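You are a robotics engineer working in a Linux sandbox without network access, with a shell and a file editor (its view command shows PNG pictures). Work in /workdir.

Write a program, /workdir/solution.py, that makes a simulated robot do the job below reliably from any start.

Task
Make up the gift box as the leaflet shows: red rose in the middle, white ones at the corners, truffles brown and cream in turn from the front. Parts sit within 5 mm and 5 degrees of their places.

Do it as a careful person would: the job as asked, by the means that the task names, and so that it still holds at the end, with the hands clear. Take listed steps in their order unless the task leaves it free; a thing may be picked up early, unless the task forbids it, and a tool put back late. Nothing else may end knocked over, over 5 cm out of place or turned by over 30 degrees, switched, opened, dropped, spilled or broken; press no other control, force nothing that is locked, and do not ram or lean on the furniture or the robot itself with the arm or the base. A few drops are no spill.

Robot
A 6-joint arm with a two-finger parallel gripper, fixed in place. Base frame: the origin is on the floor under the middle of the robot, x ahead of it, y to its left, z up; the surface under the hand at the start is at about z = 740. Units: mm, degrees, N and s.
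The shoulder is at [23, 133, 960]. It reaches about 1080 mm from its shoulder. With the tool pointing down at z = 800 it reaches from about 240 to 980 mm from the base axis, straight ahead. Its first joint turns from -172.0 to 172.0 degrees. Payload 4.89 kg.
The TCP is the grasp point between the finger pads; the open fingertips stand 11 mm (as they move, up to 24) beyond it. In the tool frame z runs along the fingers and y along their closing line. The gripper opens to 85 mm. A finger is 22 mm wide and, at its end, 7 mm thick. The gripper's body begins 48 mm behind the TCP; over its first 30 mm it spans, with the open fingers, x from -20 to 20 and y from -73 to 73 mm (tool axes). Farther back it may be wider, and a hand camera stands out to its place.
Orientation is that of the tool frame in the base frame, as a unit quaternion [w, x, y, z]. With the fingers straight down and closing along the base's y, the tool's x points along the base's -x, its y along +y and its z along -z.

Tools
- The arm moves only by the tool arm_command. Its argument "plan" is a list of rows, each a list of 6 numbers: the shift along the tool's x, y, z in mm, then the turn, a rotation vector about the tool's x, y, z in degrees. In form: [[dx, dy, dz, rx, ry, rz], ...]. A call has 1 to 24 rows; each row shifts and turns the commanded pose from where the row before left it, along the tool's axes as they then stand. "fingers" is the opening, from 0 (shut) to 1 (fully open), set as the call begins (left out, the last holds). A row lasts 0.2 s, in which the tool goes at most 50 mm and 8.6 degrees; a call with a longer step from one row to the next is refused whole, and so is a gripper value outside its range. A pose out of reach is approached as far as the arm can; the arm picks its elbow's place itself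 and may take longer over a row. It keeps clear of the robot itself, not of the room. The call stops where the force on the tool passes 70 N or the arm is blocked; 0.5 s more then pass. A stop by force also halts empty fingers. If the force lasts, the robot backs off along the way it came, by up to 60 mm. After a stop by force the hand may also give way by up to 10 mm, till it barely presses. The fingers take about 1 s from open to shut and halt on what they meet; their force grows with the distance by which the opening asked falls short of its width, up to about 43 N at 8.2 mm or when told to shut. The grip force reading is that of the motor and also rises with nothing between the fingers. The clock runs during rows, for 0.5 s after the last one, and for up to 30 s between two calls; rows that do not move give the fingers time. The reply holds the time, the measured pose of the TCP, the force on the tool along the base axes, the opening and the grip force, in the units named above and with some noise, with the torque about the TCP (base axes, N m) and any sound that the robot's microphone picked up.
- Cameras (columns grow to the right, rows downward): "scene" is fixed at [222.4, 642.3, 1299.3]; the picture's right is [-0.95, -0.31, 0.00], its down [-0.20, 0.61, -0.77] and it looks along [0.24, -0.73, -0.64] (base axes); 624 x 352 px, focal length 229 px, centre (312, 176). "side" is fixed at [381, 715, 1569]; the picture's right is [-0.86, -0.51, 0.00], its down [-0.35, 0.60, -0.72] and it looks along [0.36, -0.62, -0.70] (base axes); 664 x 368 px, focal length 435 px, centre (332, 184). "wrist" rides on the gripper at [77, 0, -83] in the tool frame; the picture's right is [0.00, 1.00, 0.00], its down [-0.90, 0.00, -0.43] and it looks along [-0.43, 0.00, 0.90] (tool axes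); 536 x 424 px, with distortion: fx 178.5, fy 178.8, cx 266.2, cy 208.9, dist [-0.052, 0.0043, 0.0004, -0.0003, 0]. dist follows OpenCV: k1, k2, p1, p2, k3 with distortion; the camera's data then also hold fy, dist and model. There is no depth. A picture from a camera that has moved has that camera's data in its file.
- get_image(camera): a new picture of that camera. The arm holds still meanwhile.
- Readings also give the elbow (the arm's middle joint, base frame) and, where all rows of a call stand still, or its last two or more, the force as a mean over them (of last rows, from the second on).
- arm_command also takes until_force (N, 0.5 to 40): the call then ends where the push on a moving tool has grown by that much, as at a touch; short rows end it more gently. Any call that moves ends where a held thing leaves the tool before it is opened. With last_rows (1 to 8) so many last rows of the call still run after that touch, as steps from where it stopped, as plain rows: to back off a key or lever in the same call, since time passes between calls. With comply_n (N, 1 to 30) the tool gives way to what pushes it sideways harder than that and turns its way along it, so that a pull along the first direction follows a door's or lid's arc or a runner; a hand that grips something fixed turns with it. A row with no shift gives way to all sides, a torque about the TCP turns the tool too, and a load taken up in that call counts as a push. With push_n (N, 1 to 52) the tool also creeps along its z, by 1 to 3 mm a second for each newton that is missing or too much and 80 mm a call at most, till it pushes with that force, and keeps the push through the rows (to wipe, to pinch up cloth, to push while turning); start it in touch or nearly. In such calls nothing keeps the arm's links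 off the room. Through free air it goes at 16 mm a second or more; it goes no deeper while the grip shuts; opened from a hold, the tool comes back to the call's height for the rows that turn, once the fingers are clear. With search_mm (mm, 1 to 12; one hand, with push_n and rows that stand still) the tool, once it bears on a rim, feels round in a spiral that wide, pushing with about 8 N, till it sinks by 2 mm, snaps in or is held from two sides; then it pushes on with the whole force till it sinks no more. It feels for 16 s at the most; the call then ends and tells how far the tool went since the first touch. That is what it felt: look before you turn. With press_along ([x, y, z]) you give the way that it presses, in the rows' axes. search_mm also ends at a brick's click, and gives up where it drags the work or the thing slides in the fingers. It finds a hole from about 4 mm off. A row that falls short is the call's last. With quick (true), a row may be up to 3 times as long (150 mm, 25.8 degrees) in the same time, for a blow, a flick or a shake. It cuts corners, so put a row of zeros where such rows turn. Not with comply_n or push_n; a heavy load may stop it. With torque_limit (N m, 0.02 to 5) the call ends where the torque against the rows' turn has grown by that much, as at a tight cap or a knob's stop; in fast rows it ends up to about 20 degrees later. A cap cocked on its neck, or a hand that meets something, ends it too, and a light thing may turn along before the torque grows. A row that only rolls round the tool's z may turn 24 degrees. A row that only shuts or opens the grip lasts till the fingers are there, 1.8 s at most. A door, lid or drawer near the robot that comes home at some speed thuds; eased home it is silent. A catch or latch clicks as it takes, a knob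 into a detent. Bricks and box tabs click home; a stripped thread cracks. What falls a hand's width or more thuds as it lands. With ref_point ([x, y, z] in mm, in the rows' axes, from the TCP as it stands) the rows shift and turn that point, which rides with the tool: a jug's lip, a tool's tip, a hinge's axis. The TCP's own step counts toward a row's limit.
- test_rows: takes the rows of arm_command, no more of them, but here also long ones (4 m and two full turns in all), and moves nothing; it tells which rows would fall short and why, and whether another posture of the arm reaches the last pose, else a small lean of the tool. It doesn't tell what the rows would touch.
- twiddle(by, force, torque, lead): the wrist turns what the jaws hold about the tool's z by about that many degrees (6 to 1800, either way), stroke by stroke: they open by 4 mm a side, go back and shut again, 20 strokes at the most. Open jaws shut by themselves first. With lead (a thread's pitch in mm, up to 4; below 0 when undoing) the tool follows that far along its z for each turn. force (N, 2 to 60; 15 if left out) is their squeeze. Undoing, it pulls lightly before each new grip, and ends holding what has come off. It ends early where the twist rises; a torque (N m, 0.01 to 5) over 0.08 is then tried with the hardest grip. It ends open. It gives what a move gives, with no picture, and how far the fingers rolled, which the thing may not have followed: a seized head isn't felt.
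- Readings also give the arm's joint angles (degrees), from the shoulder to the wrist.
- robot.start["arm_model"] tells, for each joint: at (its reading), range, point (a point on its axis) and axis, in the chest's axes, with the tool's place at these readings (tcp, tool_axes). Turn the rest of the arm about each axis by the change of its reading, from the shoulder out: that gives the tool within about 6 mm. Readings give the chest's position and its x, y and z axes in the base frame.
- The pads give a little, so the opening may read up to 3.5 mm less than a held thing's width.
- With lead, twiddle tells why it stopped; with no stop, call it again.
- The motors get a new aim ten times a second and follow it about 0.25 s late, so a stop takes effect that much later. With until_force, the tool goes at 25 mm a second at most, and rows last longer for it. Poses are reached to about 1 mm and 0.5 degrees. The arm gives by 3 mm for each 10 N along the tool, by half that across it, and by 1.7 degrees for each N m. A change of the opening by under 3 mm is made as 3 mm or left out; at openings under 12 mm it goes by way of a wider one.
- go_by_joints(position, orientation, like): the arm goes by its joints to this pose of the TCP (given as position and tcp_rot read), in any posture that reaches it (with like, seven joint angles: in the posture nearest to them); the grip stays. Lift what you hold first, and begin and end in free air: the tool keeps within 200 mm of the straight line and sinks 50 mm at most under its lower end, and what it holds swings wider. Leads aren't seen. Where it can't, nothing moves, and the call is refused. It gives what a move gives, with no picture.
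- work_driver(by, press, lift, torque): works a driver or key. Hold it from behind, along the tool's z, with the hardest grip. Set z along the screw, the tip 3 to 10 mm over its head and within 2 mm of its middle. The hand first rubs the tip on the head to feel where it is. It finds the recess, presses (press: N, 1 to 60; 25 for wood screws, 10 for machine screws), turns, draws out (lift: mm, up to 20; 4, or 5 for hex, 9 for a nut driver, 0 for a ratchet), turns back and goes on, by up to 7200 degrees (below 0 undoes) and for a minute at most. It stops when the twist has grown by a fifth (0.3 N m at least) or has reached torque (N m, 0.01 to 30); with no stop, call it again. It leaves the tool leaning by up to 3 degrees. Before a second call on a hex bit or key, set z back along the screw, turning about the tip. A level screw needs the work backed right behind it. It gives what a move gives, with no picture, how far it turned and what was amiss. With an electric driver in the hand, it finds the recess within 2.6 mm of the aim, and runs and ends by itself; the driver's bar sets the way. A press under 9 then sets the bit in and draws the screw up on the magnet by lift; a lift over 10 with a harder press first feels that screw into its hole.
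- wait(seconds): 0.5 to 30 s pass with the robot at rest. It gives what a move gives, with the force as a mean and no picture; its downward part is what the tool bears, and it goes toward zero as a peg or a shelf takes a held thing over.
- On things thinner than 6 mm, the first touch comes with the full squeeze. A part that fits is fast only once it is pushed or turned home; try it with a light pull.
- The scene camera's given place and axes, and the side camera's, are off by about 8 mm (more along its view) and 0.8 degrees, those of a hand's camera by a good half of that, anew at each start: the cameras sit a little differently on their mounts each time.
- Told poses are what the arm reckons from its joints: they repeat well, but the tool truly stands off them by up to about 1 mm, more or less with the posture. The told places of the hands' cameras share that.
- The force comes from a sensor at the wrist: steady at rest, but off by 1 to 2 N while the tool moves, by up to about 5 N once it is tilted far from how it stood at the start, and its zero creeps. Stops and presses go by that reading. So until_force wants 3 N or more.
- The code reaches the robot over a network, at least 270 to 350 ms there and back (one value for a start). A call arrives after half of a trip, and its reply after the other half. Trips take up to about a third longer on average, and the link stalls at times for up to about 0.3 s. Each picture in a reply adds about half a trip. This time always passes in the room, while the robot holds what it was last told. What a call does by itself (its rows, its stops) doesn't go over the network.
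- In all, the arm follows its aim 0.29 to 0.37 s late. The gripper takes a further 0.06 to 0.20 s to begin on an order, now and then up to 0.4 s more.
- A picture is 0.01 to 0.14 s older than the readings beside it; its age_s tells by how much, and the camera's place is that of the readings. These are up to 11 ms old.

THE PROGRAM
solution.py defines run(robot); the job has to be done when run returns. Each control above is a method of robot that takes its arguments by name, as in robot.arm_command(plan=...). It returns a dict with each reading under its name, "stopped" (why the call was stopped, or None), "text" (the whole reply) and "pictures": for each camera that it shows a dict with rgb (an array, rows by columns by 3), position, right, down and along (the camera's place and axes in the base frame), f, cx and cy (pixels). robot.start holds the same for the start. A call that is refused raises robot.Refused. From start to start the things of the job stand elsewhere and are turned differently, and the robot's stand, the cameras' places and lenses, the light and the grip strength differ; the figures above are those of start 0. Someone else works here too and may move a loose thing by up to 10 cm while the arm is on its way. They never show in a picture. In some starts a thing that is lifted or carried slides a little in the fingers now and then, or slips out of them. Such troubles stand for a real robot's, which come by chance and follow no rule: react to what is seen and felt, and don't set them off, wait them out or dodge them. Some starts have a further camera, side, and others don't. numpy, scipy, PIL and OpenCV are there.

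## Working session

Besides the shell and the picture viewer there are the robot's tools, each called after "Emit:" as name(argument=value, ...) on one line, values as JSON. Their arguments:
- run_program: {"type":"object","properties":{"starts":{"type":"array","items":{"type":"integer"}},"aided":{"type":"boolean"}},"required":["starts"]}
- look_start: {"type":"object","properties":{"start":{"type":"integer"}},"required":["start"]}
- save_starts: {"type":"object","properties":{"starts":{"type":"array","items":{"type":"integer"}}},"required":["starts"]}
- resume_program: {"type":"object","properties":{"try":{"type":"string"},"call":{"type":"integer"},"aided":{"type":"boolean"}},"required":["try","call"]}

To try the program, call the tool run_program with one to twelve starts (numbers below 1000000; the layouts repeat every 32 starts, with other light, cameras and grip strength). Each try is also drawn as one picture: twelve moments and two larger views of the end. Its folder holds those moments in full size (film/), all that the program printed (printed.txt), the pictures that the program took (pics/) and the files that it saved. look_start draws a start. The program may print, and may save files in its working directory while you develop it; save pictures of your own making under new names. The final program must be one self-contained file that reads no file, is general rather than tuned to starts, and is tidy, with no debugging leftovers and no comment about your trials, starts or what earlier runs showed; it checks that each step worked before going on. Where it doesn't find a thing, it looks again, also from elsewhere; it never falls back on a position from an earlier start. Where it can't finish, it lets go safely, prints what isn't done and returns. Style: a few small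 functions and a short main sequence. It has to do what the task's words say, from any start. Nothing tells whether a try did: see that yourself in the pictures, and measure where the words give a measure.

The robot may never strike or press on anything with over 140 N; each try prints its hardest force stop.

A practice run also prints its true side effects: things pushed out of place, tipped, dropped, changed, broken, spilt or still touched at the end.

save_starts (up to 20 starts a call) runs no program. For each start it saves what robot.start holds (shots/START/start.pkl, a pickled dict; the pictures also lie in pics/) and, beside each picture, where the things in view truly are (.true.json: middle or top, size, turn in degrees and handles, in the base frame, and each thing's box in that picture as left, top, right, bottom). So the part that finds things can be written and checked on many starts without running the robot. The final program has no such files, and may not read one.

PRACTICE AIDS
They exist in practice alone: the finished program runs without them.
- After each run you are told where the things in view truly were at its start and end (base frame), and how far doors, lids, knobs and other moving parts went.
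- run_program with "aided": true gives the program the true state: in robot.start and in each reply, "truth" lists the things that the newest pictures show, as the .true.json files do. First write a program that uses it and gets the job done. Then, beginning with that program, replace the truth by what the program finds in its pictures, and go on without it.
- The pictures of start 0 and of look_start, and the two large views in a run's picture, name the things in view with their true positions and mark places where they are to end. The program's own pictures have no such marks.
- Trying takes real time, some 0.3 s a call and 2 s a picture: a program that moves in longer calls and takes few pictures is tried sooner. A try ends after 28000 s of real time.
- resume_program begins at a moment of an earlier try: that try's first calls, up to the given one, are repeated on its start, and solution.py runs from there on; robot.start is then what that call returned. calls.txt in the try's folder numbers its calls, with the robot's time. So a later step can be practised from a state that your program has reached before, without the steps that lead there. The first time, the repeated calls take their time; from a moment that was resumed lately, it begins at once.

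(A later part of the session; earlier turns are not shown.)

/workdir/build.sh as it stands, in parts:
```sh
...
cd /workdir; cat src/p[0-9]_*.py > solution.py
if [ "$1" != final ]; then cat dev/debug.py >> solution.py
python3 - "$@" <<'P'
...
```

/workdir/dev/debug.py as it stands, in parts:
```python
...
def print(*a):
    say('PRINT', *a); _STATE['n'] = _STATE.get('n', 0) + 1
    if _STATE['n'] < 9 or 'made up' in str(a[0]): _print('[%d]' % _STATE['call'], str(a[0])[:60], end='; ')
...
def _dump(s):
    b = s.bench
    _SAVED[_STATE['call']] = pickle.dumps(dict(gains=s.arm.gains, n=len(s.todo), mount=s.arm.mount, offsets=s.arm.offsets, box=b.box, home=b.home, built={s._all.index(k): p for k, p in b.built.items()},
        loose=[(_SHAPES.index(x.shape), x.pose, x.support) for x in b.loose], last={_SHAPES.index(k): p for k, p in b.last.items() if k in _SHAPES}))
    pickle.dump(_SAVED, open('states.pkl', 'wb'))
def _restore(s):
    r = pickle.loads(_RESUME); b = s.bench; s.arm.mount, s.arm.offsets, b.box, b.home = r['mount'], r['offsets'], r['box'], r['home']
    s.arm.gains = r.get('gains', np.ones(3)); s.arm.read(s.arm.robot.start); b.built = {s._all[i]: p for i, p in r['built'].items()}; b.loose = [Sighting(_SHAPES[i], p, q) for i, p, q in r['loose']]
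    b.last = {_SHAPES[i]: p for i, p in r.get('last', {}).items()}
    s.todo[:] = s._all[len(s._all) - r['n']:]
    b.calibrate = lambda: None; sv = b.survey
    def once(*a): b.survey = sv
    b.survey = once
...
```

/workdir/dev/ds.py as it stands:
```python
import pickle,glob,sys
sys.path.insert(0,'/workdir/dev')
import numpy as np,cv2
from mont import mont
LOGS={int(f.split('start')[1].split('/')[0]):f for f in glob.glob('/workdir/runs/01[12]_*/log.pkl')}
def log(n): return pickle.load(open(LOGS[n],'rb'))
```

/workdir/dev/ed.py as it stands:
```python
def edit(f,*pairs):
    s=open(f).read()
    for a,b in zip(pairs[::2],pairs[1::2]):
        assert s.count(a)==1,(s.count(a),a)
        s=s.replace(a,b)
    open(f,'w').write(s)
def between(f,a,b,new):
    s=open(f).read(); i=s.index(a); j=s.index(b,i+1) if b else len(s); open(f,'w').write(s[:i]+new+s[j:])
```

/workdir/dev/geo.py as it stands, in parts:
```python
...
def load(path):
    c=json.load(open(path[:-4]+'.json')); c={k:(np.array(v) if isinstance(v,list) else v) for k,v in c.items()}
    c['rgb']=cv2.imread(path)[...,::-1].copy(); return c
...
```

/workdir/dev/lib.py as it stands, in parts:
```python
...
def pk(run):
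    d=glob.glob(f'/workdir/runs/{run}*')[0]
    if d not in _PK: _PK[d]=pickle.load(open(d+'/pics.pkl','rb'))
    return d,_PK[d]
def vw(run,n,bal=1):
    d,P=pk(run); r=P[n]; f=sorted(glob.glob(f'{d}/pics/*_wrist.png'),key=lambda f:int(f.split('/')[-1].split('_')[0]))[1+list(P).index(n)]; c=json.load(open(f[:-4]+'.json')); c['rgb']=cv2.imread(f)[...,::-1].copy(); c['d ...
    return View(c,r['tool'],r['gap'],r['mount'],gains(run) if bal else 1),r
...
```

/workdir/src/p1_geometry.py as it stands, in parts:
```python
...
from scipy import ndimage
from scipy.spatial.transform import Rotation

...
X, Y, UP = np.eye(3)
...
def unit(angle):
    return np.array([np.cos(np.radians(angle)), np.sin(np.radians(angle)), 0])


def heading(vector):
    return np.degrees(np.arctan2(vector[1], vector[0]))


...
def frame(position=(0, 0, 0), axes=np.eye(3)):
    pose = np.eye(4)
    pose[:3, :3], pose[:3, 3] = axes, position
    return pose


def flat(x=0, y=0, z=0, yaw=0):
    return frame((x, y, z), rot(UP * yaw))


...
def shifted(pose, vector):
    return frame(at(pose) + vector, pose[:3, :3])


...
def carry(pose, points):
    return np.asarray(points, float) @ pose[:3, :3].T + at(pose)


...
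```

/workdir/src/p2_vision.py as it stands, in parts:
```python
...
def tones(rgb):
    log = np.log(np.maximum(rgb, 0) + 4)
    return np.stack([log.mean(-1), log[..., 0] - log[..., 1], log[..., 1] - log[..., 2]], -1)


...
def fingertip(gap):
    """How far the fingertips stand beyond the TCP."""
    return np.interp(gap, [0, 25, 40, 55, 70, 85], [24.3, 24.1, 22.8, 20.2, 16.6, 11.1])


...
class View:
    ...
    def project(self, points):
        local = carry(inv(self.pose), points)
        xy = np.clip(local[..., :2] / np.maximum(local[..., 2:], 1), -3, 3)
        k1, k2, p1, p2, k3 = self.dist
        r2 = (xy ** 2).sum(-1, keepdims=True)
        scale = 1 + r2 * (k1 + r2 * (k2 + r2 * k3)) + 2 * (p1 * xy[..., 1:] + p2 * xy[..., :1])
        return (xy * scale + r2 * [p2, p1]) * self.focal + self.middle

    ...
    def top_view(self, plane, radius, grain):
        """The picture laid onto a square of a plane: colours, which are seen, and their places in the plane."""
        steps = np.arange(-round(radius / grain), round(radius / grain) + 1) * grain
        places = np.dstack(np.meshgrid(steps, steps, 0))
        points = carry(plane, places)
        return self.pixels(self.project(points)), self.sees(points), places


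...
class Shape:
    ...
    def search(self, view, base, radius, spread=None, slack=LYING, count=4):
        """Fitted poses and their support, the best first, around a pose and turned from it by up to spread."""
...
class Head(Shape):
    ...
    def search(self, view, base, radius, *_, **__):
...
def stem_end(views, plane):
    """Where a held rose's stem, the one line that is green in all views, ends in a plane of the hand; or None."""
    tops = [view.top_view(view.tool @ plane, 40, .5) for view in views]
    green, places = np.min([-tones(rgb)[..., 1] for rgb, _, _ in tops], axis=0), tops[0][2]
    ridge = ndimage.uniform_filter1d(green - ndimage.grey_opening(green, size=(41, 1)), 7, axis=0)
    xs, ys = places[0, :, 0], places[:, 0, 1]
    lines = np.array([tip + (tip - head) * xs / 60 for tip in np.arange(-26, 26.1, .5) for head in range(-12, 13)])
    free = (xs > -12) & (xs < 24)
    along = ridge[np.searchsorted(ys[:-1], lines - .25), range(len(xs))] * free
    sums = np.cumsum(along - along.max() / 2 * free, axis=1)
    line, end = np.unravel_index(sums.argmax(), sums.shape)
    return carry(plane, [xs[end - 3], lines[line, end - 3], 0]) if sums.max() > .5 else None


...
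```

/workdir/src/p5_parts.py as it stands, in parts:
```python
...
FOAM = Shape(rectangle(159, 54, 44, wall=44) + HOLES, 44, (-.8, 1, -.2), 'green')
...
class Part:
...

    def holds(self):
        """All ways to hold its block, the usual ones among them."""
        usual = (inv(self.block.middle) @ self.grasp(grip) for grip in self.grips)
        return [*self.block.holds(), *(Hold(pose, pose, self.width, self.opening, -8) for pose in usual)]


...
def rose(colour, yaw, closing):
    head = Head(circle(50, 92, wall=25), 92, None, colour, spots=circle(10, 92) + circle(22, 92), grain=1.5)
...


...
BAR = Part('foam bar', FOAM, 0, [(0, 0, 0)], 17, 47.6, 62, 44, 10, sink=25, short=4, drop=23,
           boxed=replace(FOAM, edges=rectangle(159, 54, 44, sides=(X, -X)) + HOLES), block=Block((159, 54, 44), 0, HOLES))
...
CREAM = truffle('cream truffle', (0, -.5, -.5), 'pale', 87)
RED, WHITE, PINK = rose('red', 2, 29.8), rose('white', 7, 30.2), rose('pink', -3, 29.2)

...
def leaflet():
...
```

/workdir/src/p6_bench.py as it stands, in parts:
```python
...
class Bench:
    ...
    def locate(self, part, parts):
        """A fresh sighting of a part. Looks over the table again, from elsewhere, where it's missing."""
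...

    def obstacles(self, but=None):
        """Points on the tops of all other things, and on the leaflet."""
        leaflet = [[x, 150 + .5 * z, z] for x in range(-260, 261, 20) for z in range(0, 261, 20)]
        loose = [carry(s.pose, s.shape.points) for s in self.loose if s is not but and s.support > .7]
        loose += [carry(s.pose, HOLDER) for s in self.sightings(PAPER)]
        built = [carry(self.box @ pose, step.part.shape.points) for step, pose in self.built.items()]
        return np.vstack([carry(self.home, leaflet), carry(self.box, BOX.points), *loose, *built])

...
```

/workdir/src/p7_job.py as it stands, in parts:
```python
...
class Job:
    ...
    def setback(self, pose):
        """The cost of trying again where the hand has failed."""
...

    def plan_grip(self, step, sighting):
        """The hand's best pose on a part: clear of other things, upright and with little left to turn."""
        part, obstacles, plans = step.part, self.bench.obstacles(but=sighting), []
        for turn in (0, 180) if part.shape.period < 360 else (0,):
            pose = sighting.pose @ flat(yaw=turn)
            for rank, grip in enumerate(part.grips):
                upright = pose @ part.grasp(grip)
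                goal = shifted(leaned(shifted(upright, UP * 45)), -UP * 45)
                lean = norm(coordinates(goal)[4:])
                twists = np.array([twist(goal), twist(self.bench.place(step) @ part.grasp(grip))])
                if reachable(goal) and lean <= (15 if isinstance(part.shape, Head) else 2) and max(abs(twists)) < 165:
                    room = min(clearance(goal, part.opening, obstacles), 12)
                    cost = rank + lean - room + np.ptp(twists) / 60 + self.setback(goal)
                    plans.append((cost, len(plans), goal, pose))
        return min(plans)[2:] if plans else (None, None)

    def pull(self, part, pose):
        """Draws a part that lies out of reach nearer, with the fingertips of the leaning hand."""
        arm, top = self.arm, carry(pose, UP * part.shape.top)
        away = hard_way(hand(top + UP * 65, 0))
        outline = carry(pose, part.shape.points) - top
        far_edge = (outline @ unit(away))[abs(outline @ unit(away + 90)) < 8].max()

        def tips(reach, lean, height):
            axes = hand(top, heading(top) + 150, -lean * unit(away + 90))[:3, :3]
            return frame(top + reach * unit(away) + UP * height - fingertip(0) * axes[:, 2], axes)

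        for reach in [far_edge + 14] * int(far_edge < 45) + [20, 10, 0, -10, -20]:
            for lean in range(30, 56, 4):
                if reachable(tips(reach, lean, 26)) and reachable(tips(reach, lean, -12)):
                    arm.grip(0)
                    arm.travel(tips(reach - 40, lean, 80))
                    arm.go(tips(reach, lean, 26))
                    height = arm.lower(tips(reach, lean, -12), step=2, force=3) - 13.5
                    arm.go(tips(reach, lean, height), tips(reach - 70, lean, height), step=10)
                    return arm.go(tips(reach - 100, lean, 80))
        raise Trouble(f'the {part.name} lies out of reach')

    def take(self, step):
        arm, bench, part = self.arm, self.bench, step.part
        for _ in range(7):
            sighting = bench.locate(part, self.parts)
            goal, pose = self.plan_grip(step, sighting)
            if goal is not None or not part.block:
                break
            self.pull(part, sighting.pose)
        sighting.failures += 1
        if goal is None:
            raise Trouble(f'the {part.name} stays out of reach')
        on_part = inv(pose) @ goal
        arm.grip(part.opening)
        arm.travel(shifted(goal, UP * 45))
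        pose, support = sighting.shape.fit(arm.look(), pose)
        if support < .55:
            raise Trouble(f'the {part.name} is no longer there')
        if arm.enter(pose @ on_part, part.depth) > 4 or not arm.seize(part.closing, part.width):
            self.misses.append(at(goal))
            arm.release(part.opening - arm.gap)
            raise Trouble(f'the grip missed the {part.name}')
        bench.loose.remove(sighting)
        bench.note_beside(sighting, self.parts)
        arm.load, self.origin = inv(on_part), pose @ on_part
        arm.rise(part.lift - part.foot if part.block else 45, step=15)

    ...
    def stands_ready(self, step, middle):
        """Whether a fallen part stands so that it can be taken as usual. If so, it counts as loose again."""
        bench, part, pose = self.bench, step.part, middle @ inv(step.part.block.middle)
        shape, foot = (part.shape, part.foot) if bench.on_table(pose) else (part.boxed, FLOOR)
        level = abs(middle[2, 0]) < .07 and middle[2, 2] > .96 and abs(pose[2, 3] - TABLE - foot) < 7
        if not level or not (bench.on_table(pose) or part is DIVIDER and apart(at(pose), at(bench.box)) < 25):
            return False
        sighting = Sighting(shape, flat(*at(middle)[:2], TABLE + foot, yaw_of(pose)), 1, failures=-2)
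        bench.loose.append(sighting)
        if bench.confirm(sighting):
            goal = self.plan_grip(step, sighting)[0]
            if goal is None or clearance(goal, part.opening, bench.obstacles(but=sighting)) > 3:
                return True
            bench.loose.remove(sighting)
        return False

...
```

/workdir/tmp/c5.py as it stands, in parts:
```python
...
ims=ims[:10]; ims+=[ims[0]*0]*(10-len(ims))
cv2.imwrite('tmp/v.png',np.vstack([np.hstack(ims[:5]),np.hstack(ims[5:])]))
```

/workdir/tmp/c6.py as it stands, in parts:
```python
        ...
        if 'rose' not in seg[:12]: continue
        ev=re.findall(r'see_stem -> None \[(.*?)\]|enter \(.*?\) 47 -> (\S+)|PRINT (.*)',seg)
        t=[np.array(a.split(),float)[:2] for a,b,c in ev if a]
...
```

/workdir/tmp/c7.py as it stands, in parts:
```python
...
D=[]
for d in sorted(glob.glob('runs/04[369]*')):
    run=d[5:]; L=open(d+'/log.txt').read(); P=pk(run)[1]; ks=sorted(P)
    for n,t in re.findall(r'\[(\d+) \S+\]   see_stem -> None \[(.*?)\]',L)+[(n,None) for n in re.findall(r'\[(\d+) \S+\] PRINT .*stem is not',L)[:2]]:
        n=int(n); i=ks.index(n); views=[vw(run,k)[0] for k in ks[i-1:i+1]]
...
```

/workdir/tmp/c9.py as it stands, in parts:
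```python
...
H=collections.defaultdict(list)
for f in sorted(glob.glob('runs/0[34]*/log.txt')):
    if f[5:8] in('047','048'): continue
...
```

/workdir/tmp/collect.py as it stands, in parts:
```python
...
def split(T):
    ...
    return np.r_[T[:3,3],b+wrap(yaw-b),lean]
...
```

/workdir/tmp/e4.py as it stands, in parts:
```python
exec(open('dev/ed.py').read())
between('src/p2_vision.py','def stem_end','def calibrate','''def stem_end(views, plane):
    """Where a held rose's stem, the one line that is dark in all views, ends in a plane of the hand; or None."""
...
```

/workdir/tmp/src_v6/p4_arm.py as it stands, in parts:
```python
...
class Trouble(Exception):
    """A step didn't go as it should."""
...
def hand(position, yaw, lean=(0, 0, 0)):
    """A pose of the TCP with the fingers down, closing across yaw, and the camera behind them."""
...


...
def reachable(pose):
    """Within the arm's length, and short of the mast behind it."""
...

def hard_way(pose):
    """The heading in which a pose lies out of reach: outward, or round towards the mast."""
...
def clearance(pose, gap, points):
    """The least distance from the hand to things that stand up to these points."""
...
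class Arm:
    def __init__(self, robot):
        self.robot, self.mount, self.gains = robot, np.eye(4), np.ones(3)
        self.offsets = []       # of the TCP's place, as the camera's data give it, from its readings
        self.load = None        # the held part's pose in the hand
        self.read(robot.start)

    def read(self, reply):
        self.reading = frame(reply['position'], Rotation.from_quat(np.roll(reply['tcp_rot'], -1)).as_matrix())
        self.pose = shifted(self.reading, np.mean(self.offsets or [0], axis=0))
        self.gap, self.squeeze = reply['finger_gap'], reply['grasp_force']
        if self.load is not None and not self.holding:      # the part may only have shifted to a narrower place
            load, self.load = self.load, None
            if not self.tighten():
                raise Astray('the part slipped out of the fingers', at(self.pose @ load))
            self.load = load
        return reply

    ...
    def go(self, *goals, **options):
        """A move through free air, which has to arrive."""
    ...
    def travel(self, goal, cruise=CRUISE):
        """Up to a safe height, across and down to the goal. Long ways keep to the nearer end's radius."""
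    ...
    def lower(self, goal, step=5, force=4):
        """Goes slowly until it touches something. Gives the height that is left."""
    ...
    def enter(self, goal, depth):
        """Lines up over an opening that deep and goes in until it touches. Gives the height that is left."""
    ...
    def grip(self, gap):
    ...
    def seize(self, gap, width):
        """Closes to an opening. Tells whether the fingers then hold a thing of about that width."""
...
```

```bash
cd /workdir; grep -h "plan_grip red" runs/050_start245/log.txt | cut -c1-120; cat > tmp/c10.py <<'E'
import re,glob,collections,numpy as np
H=collections.defaultdict(list)
for f in sorted(glob.glob('runs/0[345]*/log.txt')):
    part=None; L=open(f).read()
    for m in re.finditer(r'plan_grip (\w+) rose \w+\(\S+ \S+ \S+ y(\S+)\).*?enter [^\n]* 28 -> (\S+) \n(?:[^\n]*STOP[^\n]*\n)?\S+ \S+ +grip (\S+) -> (\S+) f(\S+)',L,re.S):
        c,y,l,a,g,F=m.groups(); H[c].append((float(F),float(g),float(a),f[5:17]))
for k,v in H.items():
    v.sort(); print(k,len(v),'low',v[:5],'\n  high',v[-6:],'\n  pct',np.percentile([x[0] for x in v],[10,50,90]))
E
python3 tmp/c10.py; cat > tmp/c11.py <<'E'
import sys; sys.path.insert(0,'dev')
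from lib import *
import re
ims=[]
def crop(run,k):
    v,r=vw(run,k); im=cv2.resize(v.rgb[150:310,200:335,::-1].clip(0,255).astype(np.uint8),None,fx=2,fy=2,interpolation=cv2.INTER_CUBIC); cv2.putText(im,run[-3:]+' '+str(k),(2,14),0,.5,(255,0,0)); return im,v
run='050_start245'; ks=[k for k in sorted(pk(run)[1]) if 370<k<400][:6]; ims=[crop(run,k)[0] for k in ks]
run='050_start210'; L=open(pk(run)[0]+'/log.txt').read()
S=re.findall(r'\[(\d+) \S+\]   see_stem -> None \[(.*?)\]',L)
for n,t in [S[i] for i in (0,1,3,6,9,12)]:
    im,v=crop(run,int(n)); u=v.project(carry(v.tool,np.array(t.split(),float))); cv2.drawMarker(im,tuple(((u-[200,150]+.5)*2).astype(int)),(255,0,0),0,6); ims.append(im)
cv2.imwrite('tmp/v.png',np.vstack([np.hstack(ims[:6]),np.hstack(ims[6:])]))
E
python3 tmp/c11.py
```

```text
[372 822s]   plan_grip red rose red(855.0 -229.6 745.0 y15.6)1.00 -> [(855.0 -229.6 832.3 y17.6) (855.0 -229.6 745.0 y-1
red 52 low [(0.1, 30.1, 29.8, '050_start245'), (0.1, 44.8, 45.0, '039_start156'), (7.9, 34.0, 29.8, '049_start209'), (8.0, 34.4, 29.8, '046_start203'), (8.1, 34.3, 29.5, '032_start130')] 
  high [(14.0, 33.7, 29.5, '035_start154'), (14.6, 33.5, 29.8, '049_start212'), (14.7, 33.2, 29.5, '035_start137'), (14.7, 33.6, 29.8, '046_start202'), (15.3, 33.5, 29.5, '032_start125'), (15.7, 30.0, 26.0, '038_start149')] 
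  pct [ 8.35 11.55 13.99]
white 214 low [(0.0, 30.0, 29.5, '035_start156'), (0.0, 30.0, 29.5, '035_start156'), (0.0, 44.8, 45.0, '039_start156'), (0.0, 44.8, 45.0, '039_start156'), (0.0, 44.8, 45.0, '039_start156')] 
  high [(15.4, 33.2, 29.5, '035_start143'), (15.6, 32.8, 29.5, '035_start137'), (15.6, 33.5, 30.2, '046_start199'), (15.8, 31.6, 28.5, '038_start149'), (15.8, 33.2, 29.5, '035_start149'), (15.8, 33.5, 30.2, '046_start199')] 
  pct [ 8.13 11.5  14.2 ]
pink 203 low [(0.0, 44.8, 45.0, '039_start156'), (0.0, 45.2, 45.0, '039_start156'), (0.0, 45.5, 45.0, '039_start156'), (0.1, 45.2, 45.0, '039_start156'), (2.2, 34.0, 33.5, '038_start149')] 
  high [(14.5, 32.8, 29.2, '050_start245'), (14.8, 33.2, 29.5, '035_start156'), (15.0, 33.6, 29.5, '035_start149'), (15.1, 33.5, 29.2, '049_start212'), (15.6, 33.3, 29.2, '049_start223'), (16.0, 32.0, 28.0, '038_start149')] 
  pct [ 6.62  9.1  11.5 ]
```

View /workdir/tmp/v.png

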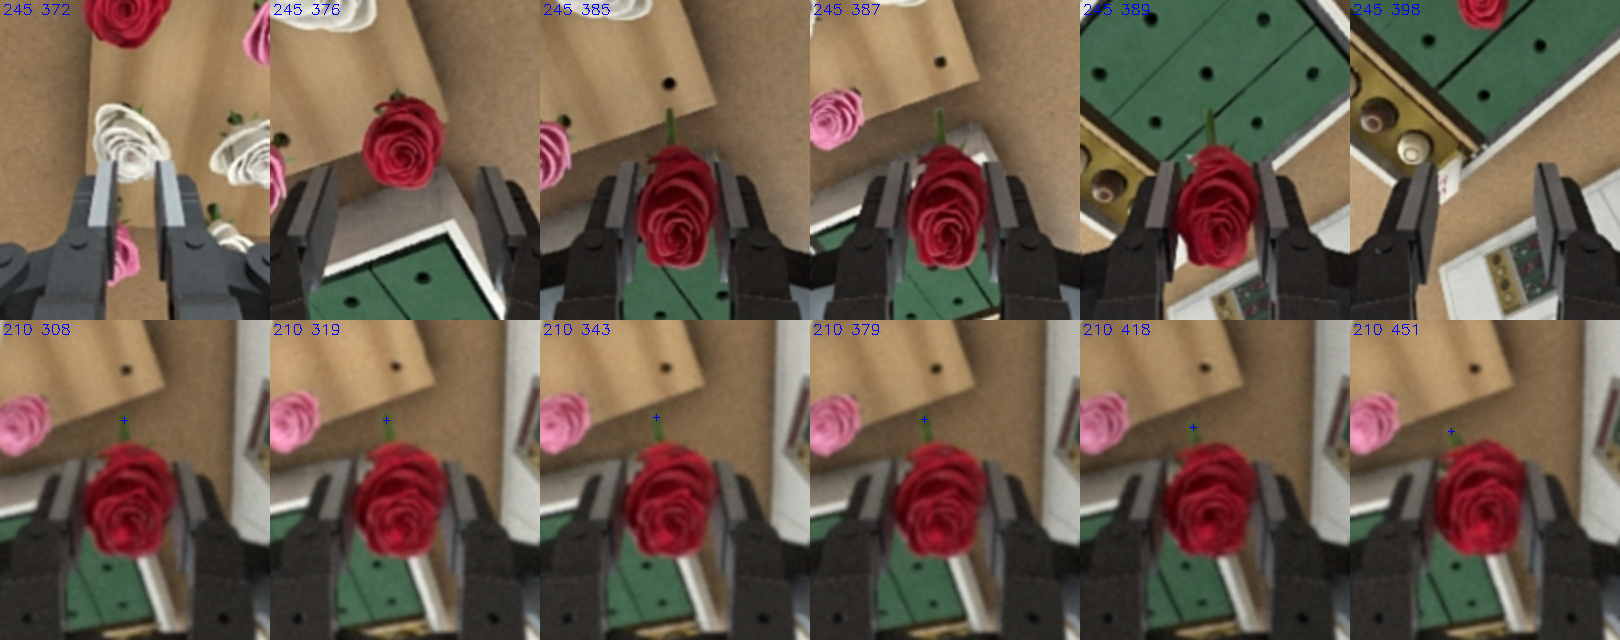

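```bash
cd /workdir; cat > tmp/c10.py <<'E'
import re,glob,collections,numpy as np
H=collections.defaultdict(list)
for f in sorted(glob.glob('runs/0[345]*/log.txt')):
    part=None; L=open(f).read(); m=re.search(r'grip 0.0 -> [56].\d f(\S+)',L)
    if not m: continue
    S=float(m[1])
    for m in re.finditer(r'plan_grip (\w+ \w+) \w+\(\S+ \S+ \S+ y(\S+)\).*?enter [^\n]* -> (\S+) \n(?:[^\n]*STOP[^\n]*\n)?\S+ \S+ +grip (\S+) -> (\S+) f(\S+)',L,re.S):
        c,y,l,a,g,F=m.groups()
        if float(F)>3 and float(a)>10 and f[5:8] not in('038','039'): H[c.replace('brown','').replace('cream','')].append((S,float(F),float(g),float(a)))
for k,v in H.items():
    if len(v)<20: continue
    S,F,g,a=np.array(v).T; print(k,len(v),'S',np.percentile(S,[0,25,50,75,100]),'F',np.percentile(F,[0,10,50,90,100]).round(1))
    A=np.c_[np.ones(len(S)),F/S,F]; c=np.linalg.lstsq(A,a,rcond=None)[0]
    print('   span',np.median((g-a)/(F/S)).round(2),'gap vs F',np.polyfit(F,g,1).round(3))
    W=a+F*(.08+8.2/S); print('   W',np.percentile(W,[0,2,10,50,90,98,100]).round(1),'W vs S',np.polyfit(S,W,1).round(3))
    for lo,hi in((0,20),(20,26),(26,32),(32,50)):
        s=(S>lo)&(S<=hi)
        if s.any(): print('     S',lo,hi,s.sum(),'F',np.percentile(F[s],[0,50,100]).round(1),'W',np.percentile(W[s],[0,50,100]).round(1))
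E
python3 tmp/c10.py; cat > tmp/c11.py <<'E'
import sys; sys.path.insert(0,'dev')
from lib import *
import re
run='050_start210'; L=open(pk(run)[0]+'/log.txt').read(); ks=sorted(pk(run)[1]); cols=[]
S=re.findall(r'\[(\d+) \S+\]   see_stem -> None \[(.*?)\]',L)
print([re.findall(r'47 -> (\S+)',s) for s in L.split('INSTALL ') if 'rose' in s[:12]])
for n,t in [S[i] for i in (0,1,3,6,9,12,13,14)]:
    i=ks.index(int(n)); t=np.array(t.split(),float); col=[]; G=[]
    for k in ks[i-1:i+1]:
        v,r=vw(run,k); rgb,_,pl=v.top_view(v.tool@flat(z=87.3),25,.25); G.append(-tones(rgb)[...,1]); col.append(np.ascontiguousarray((rgb*1.5)[...,::-1].clip(0,255).astype(np.uint8)))
    col.append(cv2.cvtColor(((np.min(G,0)+.4)*400).clip(0,255).astype(np.uint8),cv2.COLOR_GRAY2BGR))
    for im in col: cv2.drawMarker(im,(int(100+t[0]*4),int(100+t[1]*4)),(0,0,255),0,5)
    cols.append(np.vstack(col))
cv2.imwrite('tmp/v.png',np.hstack(cols))
E
python3 tmp/c11.py
```

```text
foam bar 173 S [18.4 25.7 34.3 37.1 41.5] F [10.2 11.5 14.9 18.  19.2]
   span 7.7 gap vs F [-0.246 51.458]
   W [48.  48.2 48.3 49.2 49.8 50.3 50.6] W vs S [-4.6000e-02  5.0628e+01]
     S 0 20 14 F [10.2 11.4 12.6] W [49.  49.8 50.6]
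     S 20 26 31 F [10.7 12.3 15.4] W [48.9 49.5 50.5]
     S 26 32 31 F [11.5 14.7 17.8] W [48.3 49.6 50.2]
     S 32 50 97 F [13.2 16.6 19.2] W [48.  49.  49.9]
 truffle 196 S [18.4 25.7 34.3 37.1 41.5] F [ 8.2 11.1 16.  22.1 24.3]
   span 9.63 gap vs F [1.0000e-03 2.5908e+01]
   W [24.7 25.1 25.5 26.5 27.7 28.1 28.4] W vs S [1.1000e-02 2.6187e+01]
     S 0 20 16 F [ 8.2 10.2 12.1] W [25.  26.2 27.2]
     S 20 26 36 F [ 8.3 12.5 15.5] W [25.  26.2 27.3]
     S 26 32 36 F [ 9.5 15.6 20. ] W [24.7 26.6 27.9]
     S 32 50 108 F [12.3 18.5 24.3] W [24.7 26.6 28.4]
red rose 48 S [18.4   25.525 34.25  37.1   41.5  ] F [ 7.9  8.9 11.6 13.9 15.3]
   span 10.75 gap vs F [-0.071 34.566]
   W [32.4 32.5 33.  33.7 34.6 34.9 35. ] W vs S [-0.049 35.247]
     S 0 20 4 F [ 8.   9.4 10.4] W [33.7 34.6 35. ]
     S 20 26 9 F [ 7.9  9.8 12.9] W [33.4 33.9 34.9]
     S 26 32 9 F [ 8.3 11.1 13.3] W [33.  33.8 34.6]
     S 32 50 26 F [ 9.3 12.2 15.3] W [32.4 33.5 34.4]
white rose 193 S [18.4 25.7 34.3 37.2 41.5] F [ 7.5  8.8 11.7 14.2 15.8]
   span 10.43 gap vs F [-0.12  35.312]
   W [31.8 32.9 33.4 34.  35.  35.2 35.6] W vs S [-0.045 35.477]
     S 0 20 16 F [ 7.5  8.9 10.8] W [33.9 34.7 35.2]
     S 20 26 36 F [ 8.   9.5 13.7] W [33.4 34.3 35.6]
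     S 26 32 36 F [ 8.3 10.8 15.4] W [33.2 34.1 35.2]
     S 32 50 105 F [ 7.9 12.9 15.8] W [31.8 33.8 35.2]
pink rose 191 S [18.4  25.35 34.2  37.1  41.5 ] F [ 5.7  7.1  9.2 11.5 15.6]
   span 11.5 gap vs F [-2.4000e-02  3.2992e+01]
   W [31.3 31.5 31.8 32.4 33.2 33.8 34.1] W vs S [-2.4000e-02  3.3232e+01]
     S 0 20 16 F [5.7 7.2 8.5] W [32.  32.9 33.9]
     S 20 26 36 F [5.8 7.8 9.9] W [31.9 32.7 33.4]
     S 26 32 36 F [ 6.   8.7 12.5] W [31.3 32.3 33.9]
     S 32 50 103 F [ 7.3 10.2 15.6] W [31.4 32.3 34.1]
[['46.19', '45.72', '45.02', '43.82', '44.90', '45.26', '43.71', '43.74', '41.65', '45.48', '42.25', '42.94', '4.44'], ['44.89', '2.79'], ['1.96'], ['44.20', '43.82', '2.62'], ['43.43', '40.37', '42.95', '-0.49'], ['1.47'], ['1.69'], ['2.31'], ['2.37']]
```

View /workdir/tmp/v.png

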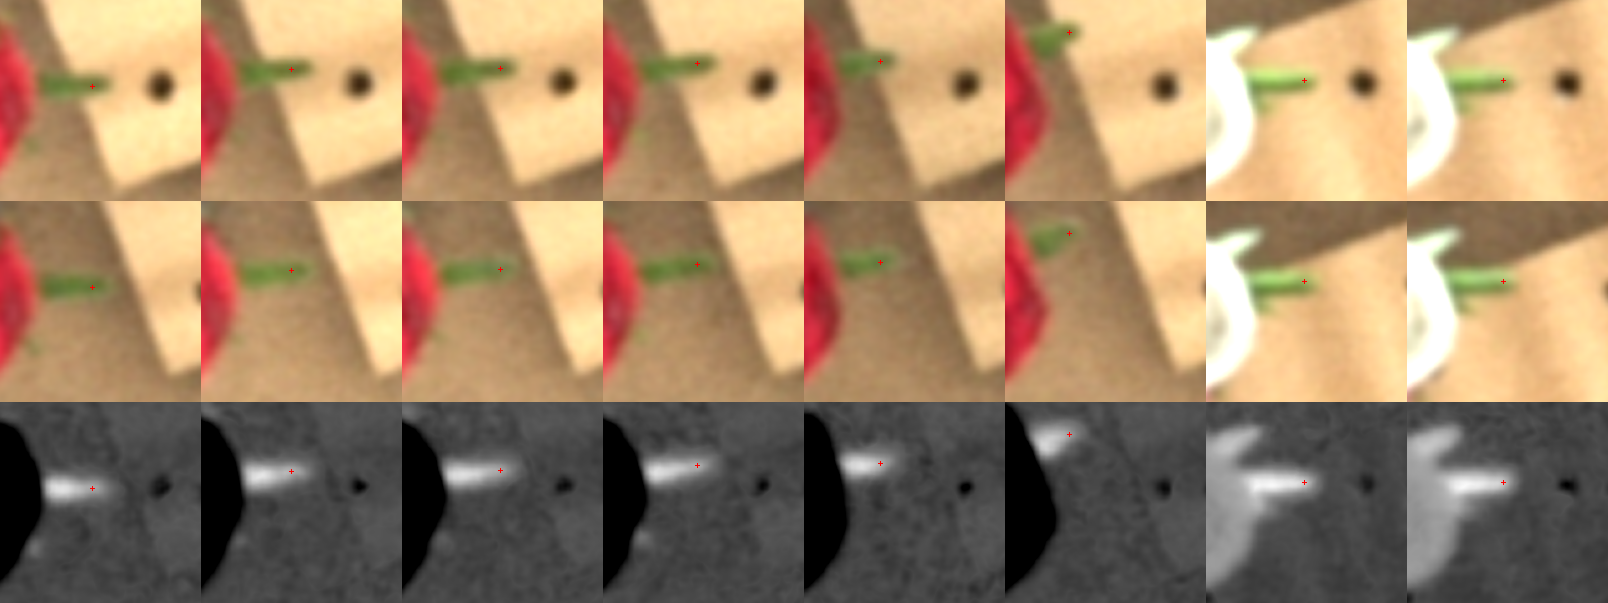

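```bash
cd /workdir; cat > tmp/c12.py <<'E'
import sys; sys.path.insert(0,'dev')
from lib import *
import re
R=[]
for d in sorted(glob.glob('runs/03[2-7]*')+glob.glob('runs/04[369]*')+glob.glob('runs/05*')):
    run=d[5:]
    try: L=open(d+'/log.txt').read(); P=pk(run)[1]
    except: continue
    if 'calibrate ->' not in L: continue
    ks=sorted(P); old=int(run[:3])<49
    for seg in L.split('INSTALL '):
        if 'rose' not in seg[:12]: continue
        ev=re.findall(r'\[(\d+) \S+\]   see_stem -> None \[(.*?)\].*? 47 -> (\S+)',seg,re.S)
        for j,(n,t,left) in enumerate(ev):
            i=ks.index(int(n)); views=[vw(run,k)[0] for k in ks[i-1:i+1]]; t=np.array(t.split(),float)
            sh=([(0,0),(.8,.8),(-.8,-.8),(.8,-.8),(-.8,.8)] if old else [(0,0),(.5,.5),(-.5,-.5),(1,-1),(-1,1)])[j%5]
            nxt=np.array(ev[j+1][1].split(),float)-t if j+1<len(ev) else None
            R.append(dict(run=run,col=seg[:3],j=j,t=t,miss=float(left)>20,sh=sh,nxt=nxt,tops=[v.top_view(v.tool@flat(z=t[2]),40,.5)[0].astype(np.float16) for v in views]))
pickle.dump(R,open('tmp/stems.pkl','wb')); print(len(R),sum(r['miss'] for r in R))
E
python3 tmp/c12.py; cat > tmp/c13.py <<'E'
import sys; sys.path.insert(0,'dev')
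from lib import *
R=pickle.load(open('tmp/stems.pkl','rb')); xs=ys=np.arange(-80,81)*.5
lines = np.array([tip + (tip - head) * xs / 60 for tip in np.arange(-26, 26.1, .5) for head in range(-12, 13)]); idx=np.searchsorted(ys[:-1], lines - .25); free = (xs > -12) & (xs < 24)
def est(tops,kind,share):
    green=np.min([-tones(t.astype(float))[...,1] if kind=='log' else t.astype(float)@[-.56,1,-.46]/100 for t in tops],axis=0)
    ridge = ndimage.uniform_filter1d(green - ndimage.grey_opening(green, size=(41, 1)), 7, axis=0)
    along = ridge[idx, range(len(xs))] * free
    sums = np.cumsum(along - along.max() *share * free, axis=1)
    line, end = np.unravel_index(sums.argmax(), sums.shape)
    return np.array([xs[end-3],lines[line,end-3],sums.max(),along.max()])
miss=np.array([r['miss'] for r in R]); T=np.array([r['t'][:2] for r in R]); still=np.array([r['nxt'] is None or abs(r['nxt'][1])<2 for r in R]); first=np.array([r['j']==0 for r in R])
print('first misses',(miss&first).sum(),'of',first.sum(),'with swing',(miss&first&~still).sum())
for kind,share in(('log',.3),('lin',.5),('lin',.35)):
    E=np.array([est(r['tops'],kind,share) for r in R]); D=E[:,:2]-T
    print(kind,share,'hits',D[~miss].mean(0),D[~miss].std(0),'still misses',D[miss&still].mean(0),'swing misses',D[miss&~still].mean(0),'sum',np.percentile(E[:,2],[0,1,50]),'peak',np.percentile(E[:,3],[0,1,50]))
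    print('    ',[(v,int(((D[:,0]==v)&miss&still).sum()),int(((D[:,0]==v)&miss&~still).sum()),int((D[:,0]==v).sum())) for v in np.unique(D[:,0]).tolist()])
E
python3 tmp/c13.py
```

```text
509 78
first misses 54 of 432 with swing 19
log 0.3 hits [ 1.38 -0.04] [0.81 0.36] still misses [ 1.75 -0.1 ] swing misses [1.59 0.02] sum [1.21 1.44 4.59] peak [0.08 0.19 0.37]
     [(0.0, 0, 0, 1), (0.5, 0, 0, 2), (1.0, 8, 5, 207), (1.5, 27, 12, 219), (2.0, 12, 3, 58), (2.5, 4, 3, 15), (3.0, 3, 0, 5), (4.5, 1, 0, 1), (16.0, 0, 0, 1)]
lin 0.5 hits [ 0.72 -0.08] [0.64 0.32] still misses [ 1.24 -0.07] swing misses [1.02 0.  ] sum [0.56 0.89 2.57] peak [0.11 0.16 0.3 ]
     [(-4.5, 0, 0, 1), (0.0, 1, 1, 98), (0.5, 12, 6, 164), (1.0, 15, 7, 128), (1.5, 18, 9, 86), (2.0, 7, 0, 26), (2.5, 1, 0, 4), (3.0, 0, 0, 1), (3.5, 1, 0, 1)]
lin 0.35 hits [ 1.62 -0.07] [0.64 0.34] still misses [ 2.33 -0.09] swing misses [1.83 0.05] sum [0.93 1.47 3.73] peak [0.11 0.16 0.3 ]
     [(-0.5, 0, 0, 1), (0.5, 0, 0, 10), (1.0, 1, 4, 133), (1.5, 11, 5, 151), (2.0, 13, 10, 110), (2.5, 17, 3, 69), (3.0, 10, 1, 24), (3.5, 1, 0, 7), (4.0, 1, 0, 2), (4.5, 1, 0, 2)]
```

```bash
cd /workdir; cat > tmp/e.py <<'E'
import sys; sys.path.insert(0,'dev')
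from ed import *
edit('src/p2_vision.py',
"    green, places = np.min([-tones(rgb)[..., 1] for rgb, _, _ in tops], axis=0), tops[0][2]\n",
"    green, places = np.min([rgb @ [-.56, 1, -.46] for rgb, _, _ in tops], axis=0), tops[0][2]\n",
"along - along.max() / 2 * free","along - .35 * along.max() * free",
"[xs[end - 3], lines[line, end - 3], 0]) if sums.max() > .5","[xs[end - 4], lines[line, end - 4], 0]) if sums.max() > 45")
edit('src/p4_arm.py',
"        self.load = None        # the held part's pose in the hand\n",
"        self.load = None        # the held part's pose in the hand\n        self.strength = 0       # the hardest squeeze so far\n",
"        self.gap, self.squeeze = reply['finger_gap'], reply['grasp_force']\n",
"        self.gap, self.squeeze = reply['finger_gap'], reply['grasp_force']\n        self.strength = max(self.strength, self.squeeze)\n")
edit('src/p5_parts.py',
'''    def holds(self):
        """All ways to hold its block''','''    def closing_for(self, strength):
        """A rose is easily crushed, so strong fingers close less far on it."""
        return self.closing + isinstance(self.shape, Head) * (strength - 22) / 12.5

    def holds(self):
        """All ways to hold its block''',
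"rose('pink', -3, 29.2)","rose('pink', -3, 28.7)")
edit('src/p6_bench.py',
'''    def obstacles(self, but=None):
        """Points on the tops of all other things, and on the leaflet."""''',
'''    def obstacles(self, but=None):
        """Points on the tops of all things but the one at this pose, and on the leaflet."""''',
"if s is not but and","if s.pose is not but and")
edit('src/p1_geometry.py',"from scipy.spatial.transform","from scipy.spatial.distance import cdist\nfrom scipy.spatial.transform")
between('src/p7_job.py',"    def pull(self","        sighting.failures += 1",'''    def hemmed_in(self, sighting, goal):
        """Whether the fingers lack room beside a foam bar. The more often they have failed, the more they need."""
        room = min(clearance(goal, BAR.opening, self.bench.obstacles(but=sighting.pose)), 12)
        return sighting.shape is FOAM and room < self.setback(goal) / 2 - 2

    def pull(self, part, pose, distance=70, spread=30):
        """Draws a part nearer, or aside where there's more room, with the fingertips of the leaning hand."""
        arm, top = self.arm, carry(pose, UP * part.shape.top)
        away = hard_way(hand(top + UP * 65, 0))
        outline, others = carry(pose, part.shape.points) - top, self.bench.obstacles(but=pose) - top
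        ways = (-distance * unit(away + turn) for turn in sorted(np.linspace(-spread, spread, 9), key=abs))
        way = max(ways, key=lambda way: min(cdist((outline + way)[:, :2], others[:, :2]).min(), 22))
        far_edge = (outline @ unit(away))[abs(outline @ unit(away + 90)) < 8].max()

        def tips(reach, lean, height):
            axes = hand(top, heading(top) + 150, -lean * unit(away + 90))[:3, :3]
            return frame(top + reach * unit(away) + UP * height - fingertip(0) * axes[:, 2], axes)

        for reach in [far_edge + 14] * int(far_edge < distance - 25) + [20, 10, 0, -10, -20]:
            for lean in range(30, 56, 4):
                if reachable(tips(reach, lean, 26)) and reachable(tips(reach, lean, -12)):
                    arm.grip(0)
                    arm.travel(tips(reach - 40, lean, 80))
                    arm.go(tips(reach, lean, 26))
                    height = arm.lower(tips(reach, lean, -12), step=2, force=3) - 13.5
                    arm.go(tips(reach, lean, height), shifted(tips(reach, lean, height), way), step=10)
                    return arm.go(shifted(tips(reach - 30, lean, 80), way))
        raise Trouble(f'the {part.name} lies out of reach')

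    def take(self, step):
        arm, bench, part = self.arm, self.bench, step.part
        for _ in range(7):
            sighting = bench.locate(part, self.parts)
            goal, pose = self.plan_grip(step, sighting)
            if goal is None and part.block:
                self.pull(part, sighting.pose)
            elif goal is not None and self.hemmed_in(sighting, goal):
                self.pull(part, sighting.pose, 35, 110)
            else:
                break
''')
edit('src/p7_job.py',
"part, obstacles, plans = step.part, self.bench.obstacles(but=sighting), []","part, obstacles, plans = step.part, self.bench.obstacles(but=sighting.pose), []",
"bench.obstacles(but=sighting)) > 3","bench.obstacles(but=sighting.pose)) > 3",
"if arm.enter(pose @ on_part, part.depth) > 4 or not arm.seize(part.closing, part.width):",
"if arm.enter(pose @ on_part, part.depth) > 4 or not arm.seize(part.closing_for(arm.strength), part.width):")
edit('dev/debug.py',"dict(gains=s.arm.gains, n=","dict(strength=s.arm.strength, gains=s.arm.gains, n=","s.arm.gains = r.get('gains', np.ones(3));","s.arm.gains = r.get('gains', np.ones(3)); s.arm.strength = r.get('strength', 35);")
E
python3 tmp/e.py; for r in runs/050*; do echo -n "${r: -3}: "; grep -oE "grip 0.0 -> \S+ f\S+" $r/log.txt | sed 's/grip 0.0 -> //' | tr '\n' ' '; echo; done; ./build.sh "RES(050_start271,138)" "_LAST=6"
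```

```text
206: 6.0 f35.6 2.9 f32.4 0.0 f25.9 16.4 f36.8 1.6 f29.6 
210: 6.0 f34.2 2.7 f30.9 0.0 f29.0 16.5 f36.0 1.5 f28.9 1.5 f28.6 
229: 5.9 f36.1 2.9 f32.6 0.0 f29.9 16.4 f37.6 1.6 f30.9 1.6 f30.5 
245: 5.9 f39.3 2.9 f36.1 16.4 f41.1 1.6 f33.5 1.6 f33.5 1.6 f33.9 1.6 f34.0 1.6 f33.6 1.6 f34.0 1.6 f33.7 
250: 5.9 f26.7 2.8 f23.5 0.0 f22.2 0.0 f22.4 0.0 f22.6 16.5 f27.5 1.7 f21.3 
251: 6.0 f26.3 2.9 f23.3 16.3 f27.5 1.6 f21.2 
254: 6.0 f25.0 2.8 f21.2 16.4 f25.4 1.6 f19.3 
258: 6.1 f20.6 2.9 f17.4 0.0 f18.0 0.0 f17.6 0.0 f17.7 0.0 f16.7 0.0 f16.4 16.7 f21.7 1.5 f15.3 1.5 f14.9 
264: 5.9 f25.7 2.8 f22.0 0.0 f21.5 0.0 f21.8 16.4 f27.4 1.6 f20.0 
265: 5.9 f32.2 0.0 f24.6 0.0 f24.4 5.9 f32.5 2.6 f29.1 0.0 f25.1 0.0 f25.1 0.0 f25.4 0.0 f27.2 0.0 f23.9 16.5 f33.2 1.7 f27.5 
271: 5.9 f33.5 2.9 f30.0 0.0 f27.9 0.0 f28.1 0.0 f25.0 
284: 6.0 f27.2 0.0 f23.5 6.0 f27.7 2.7 f24.5 0.0 f23.1 0.0 f23.3 0.0 f23.6 0.0 f17.4 16.5 f29.2 1.5 f22.4 1.5 f21.6 
1444 solution.py
```

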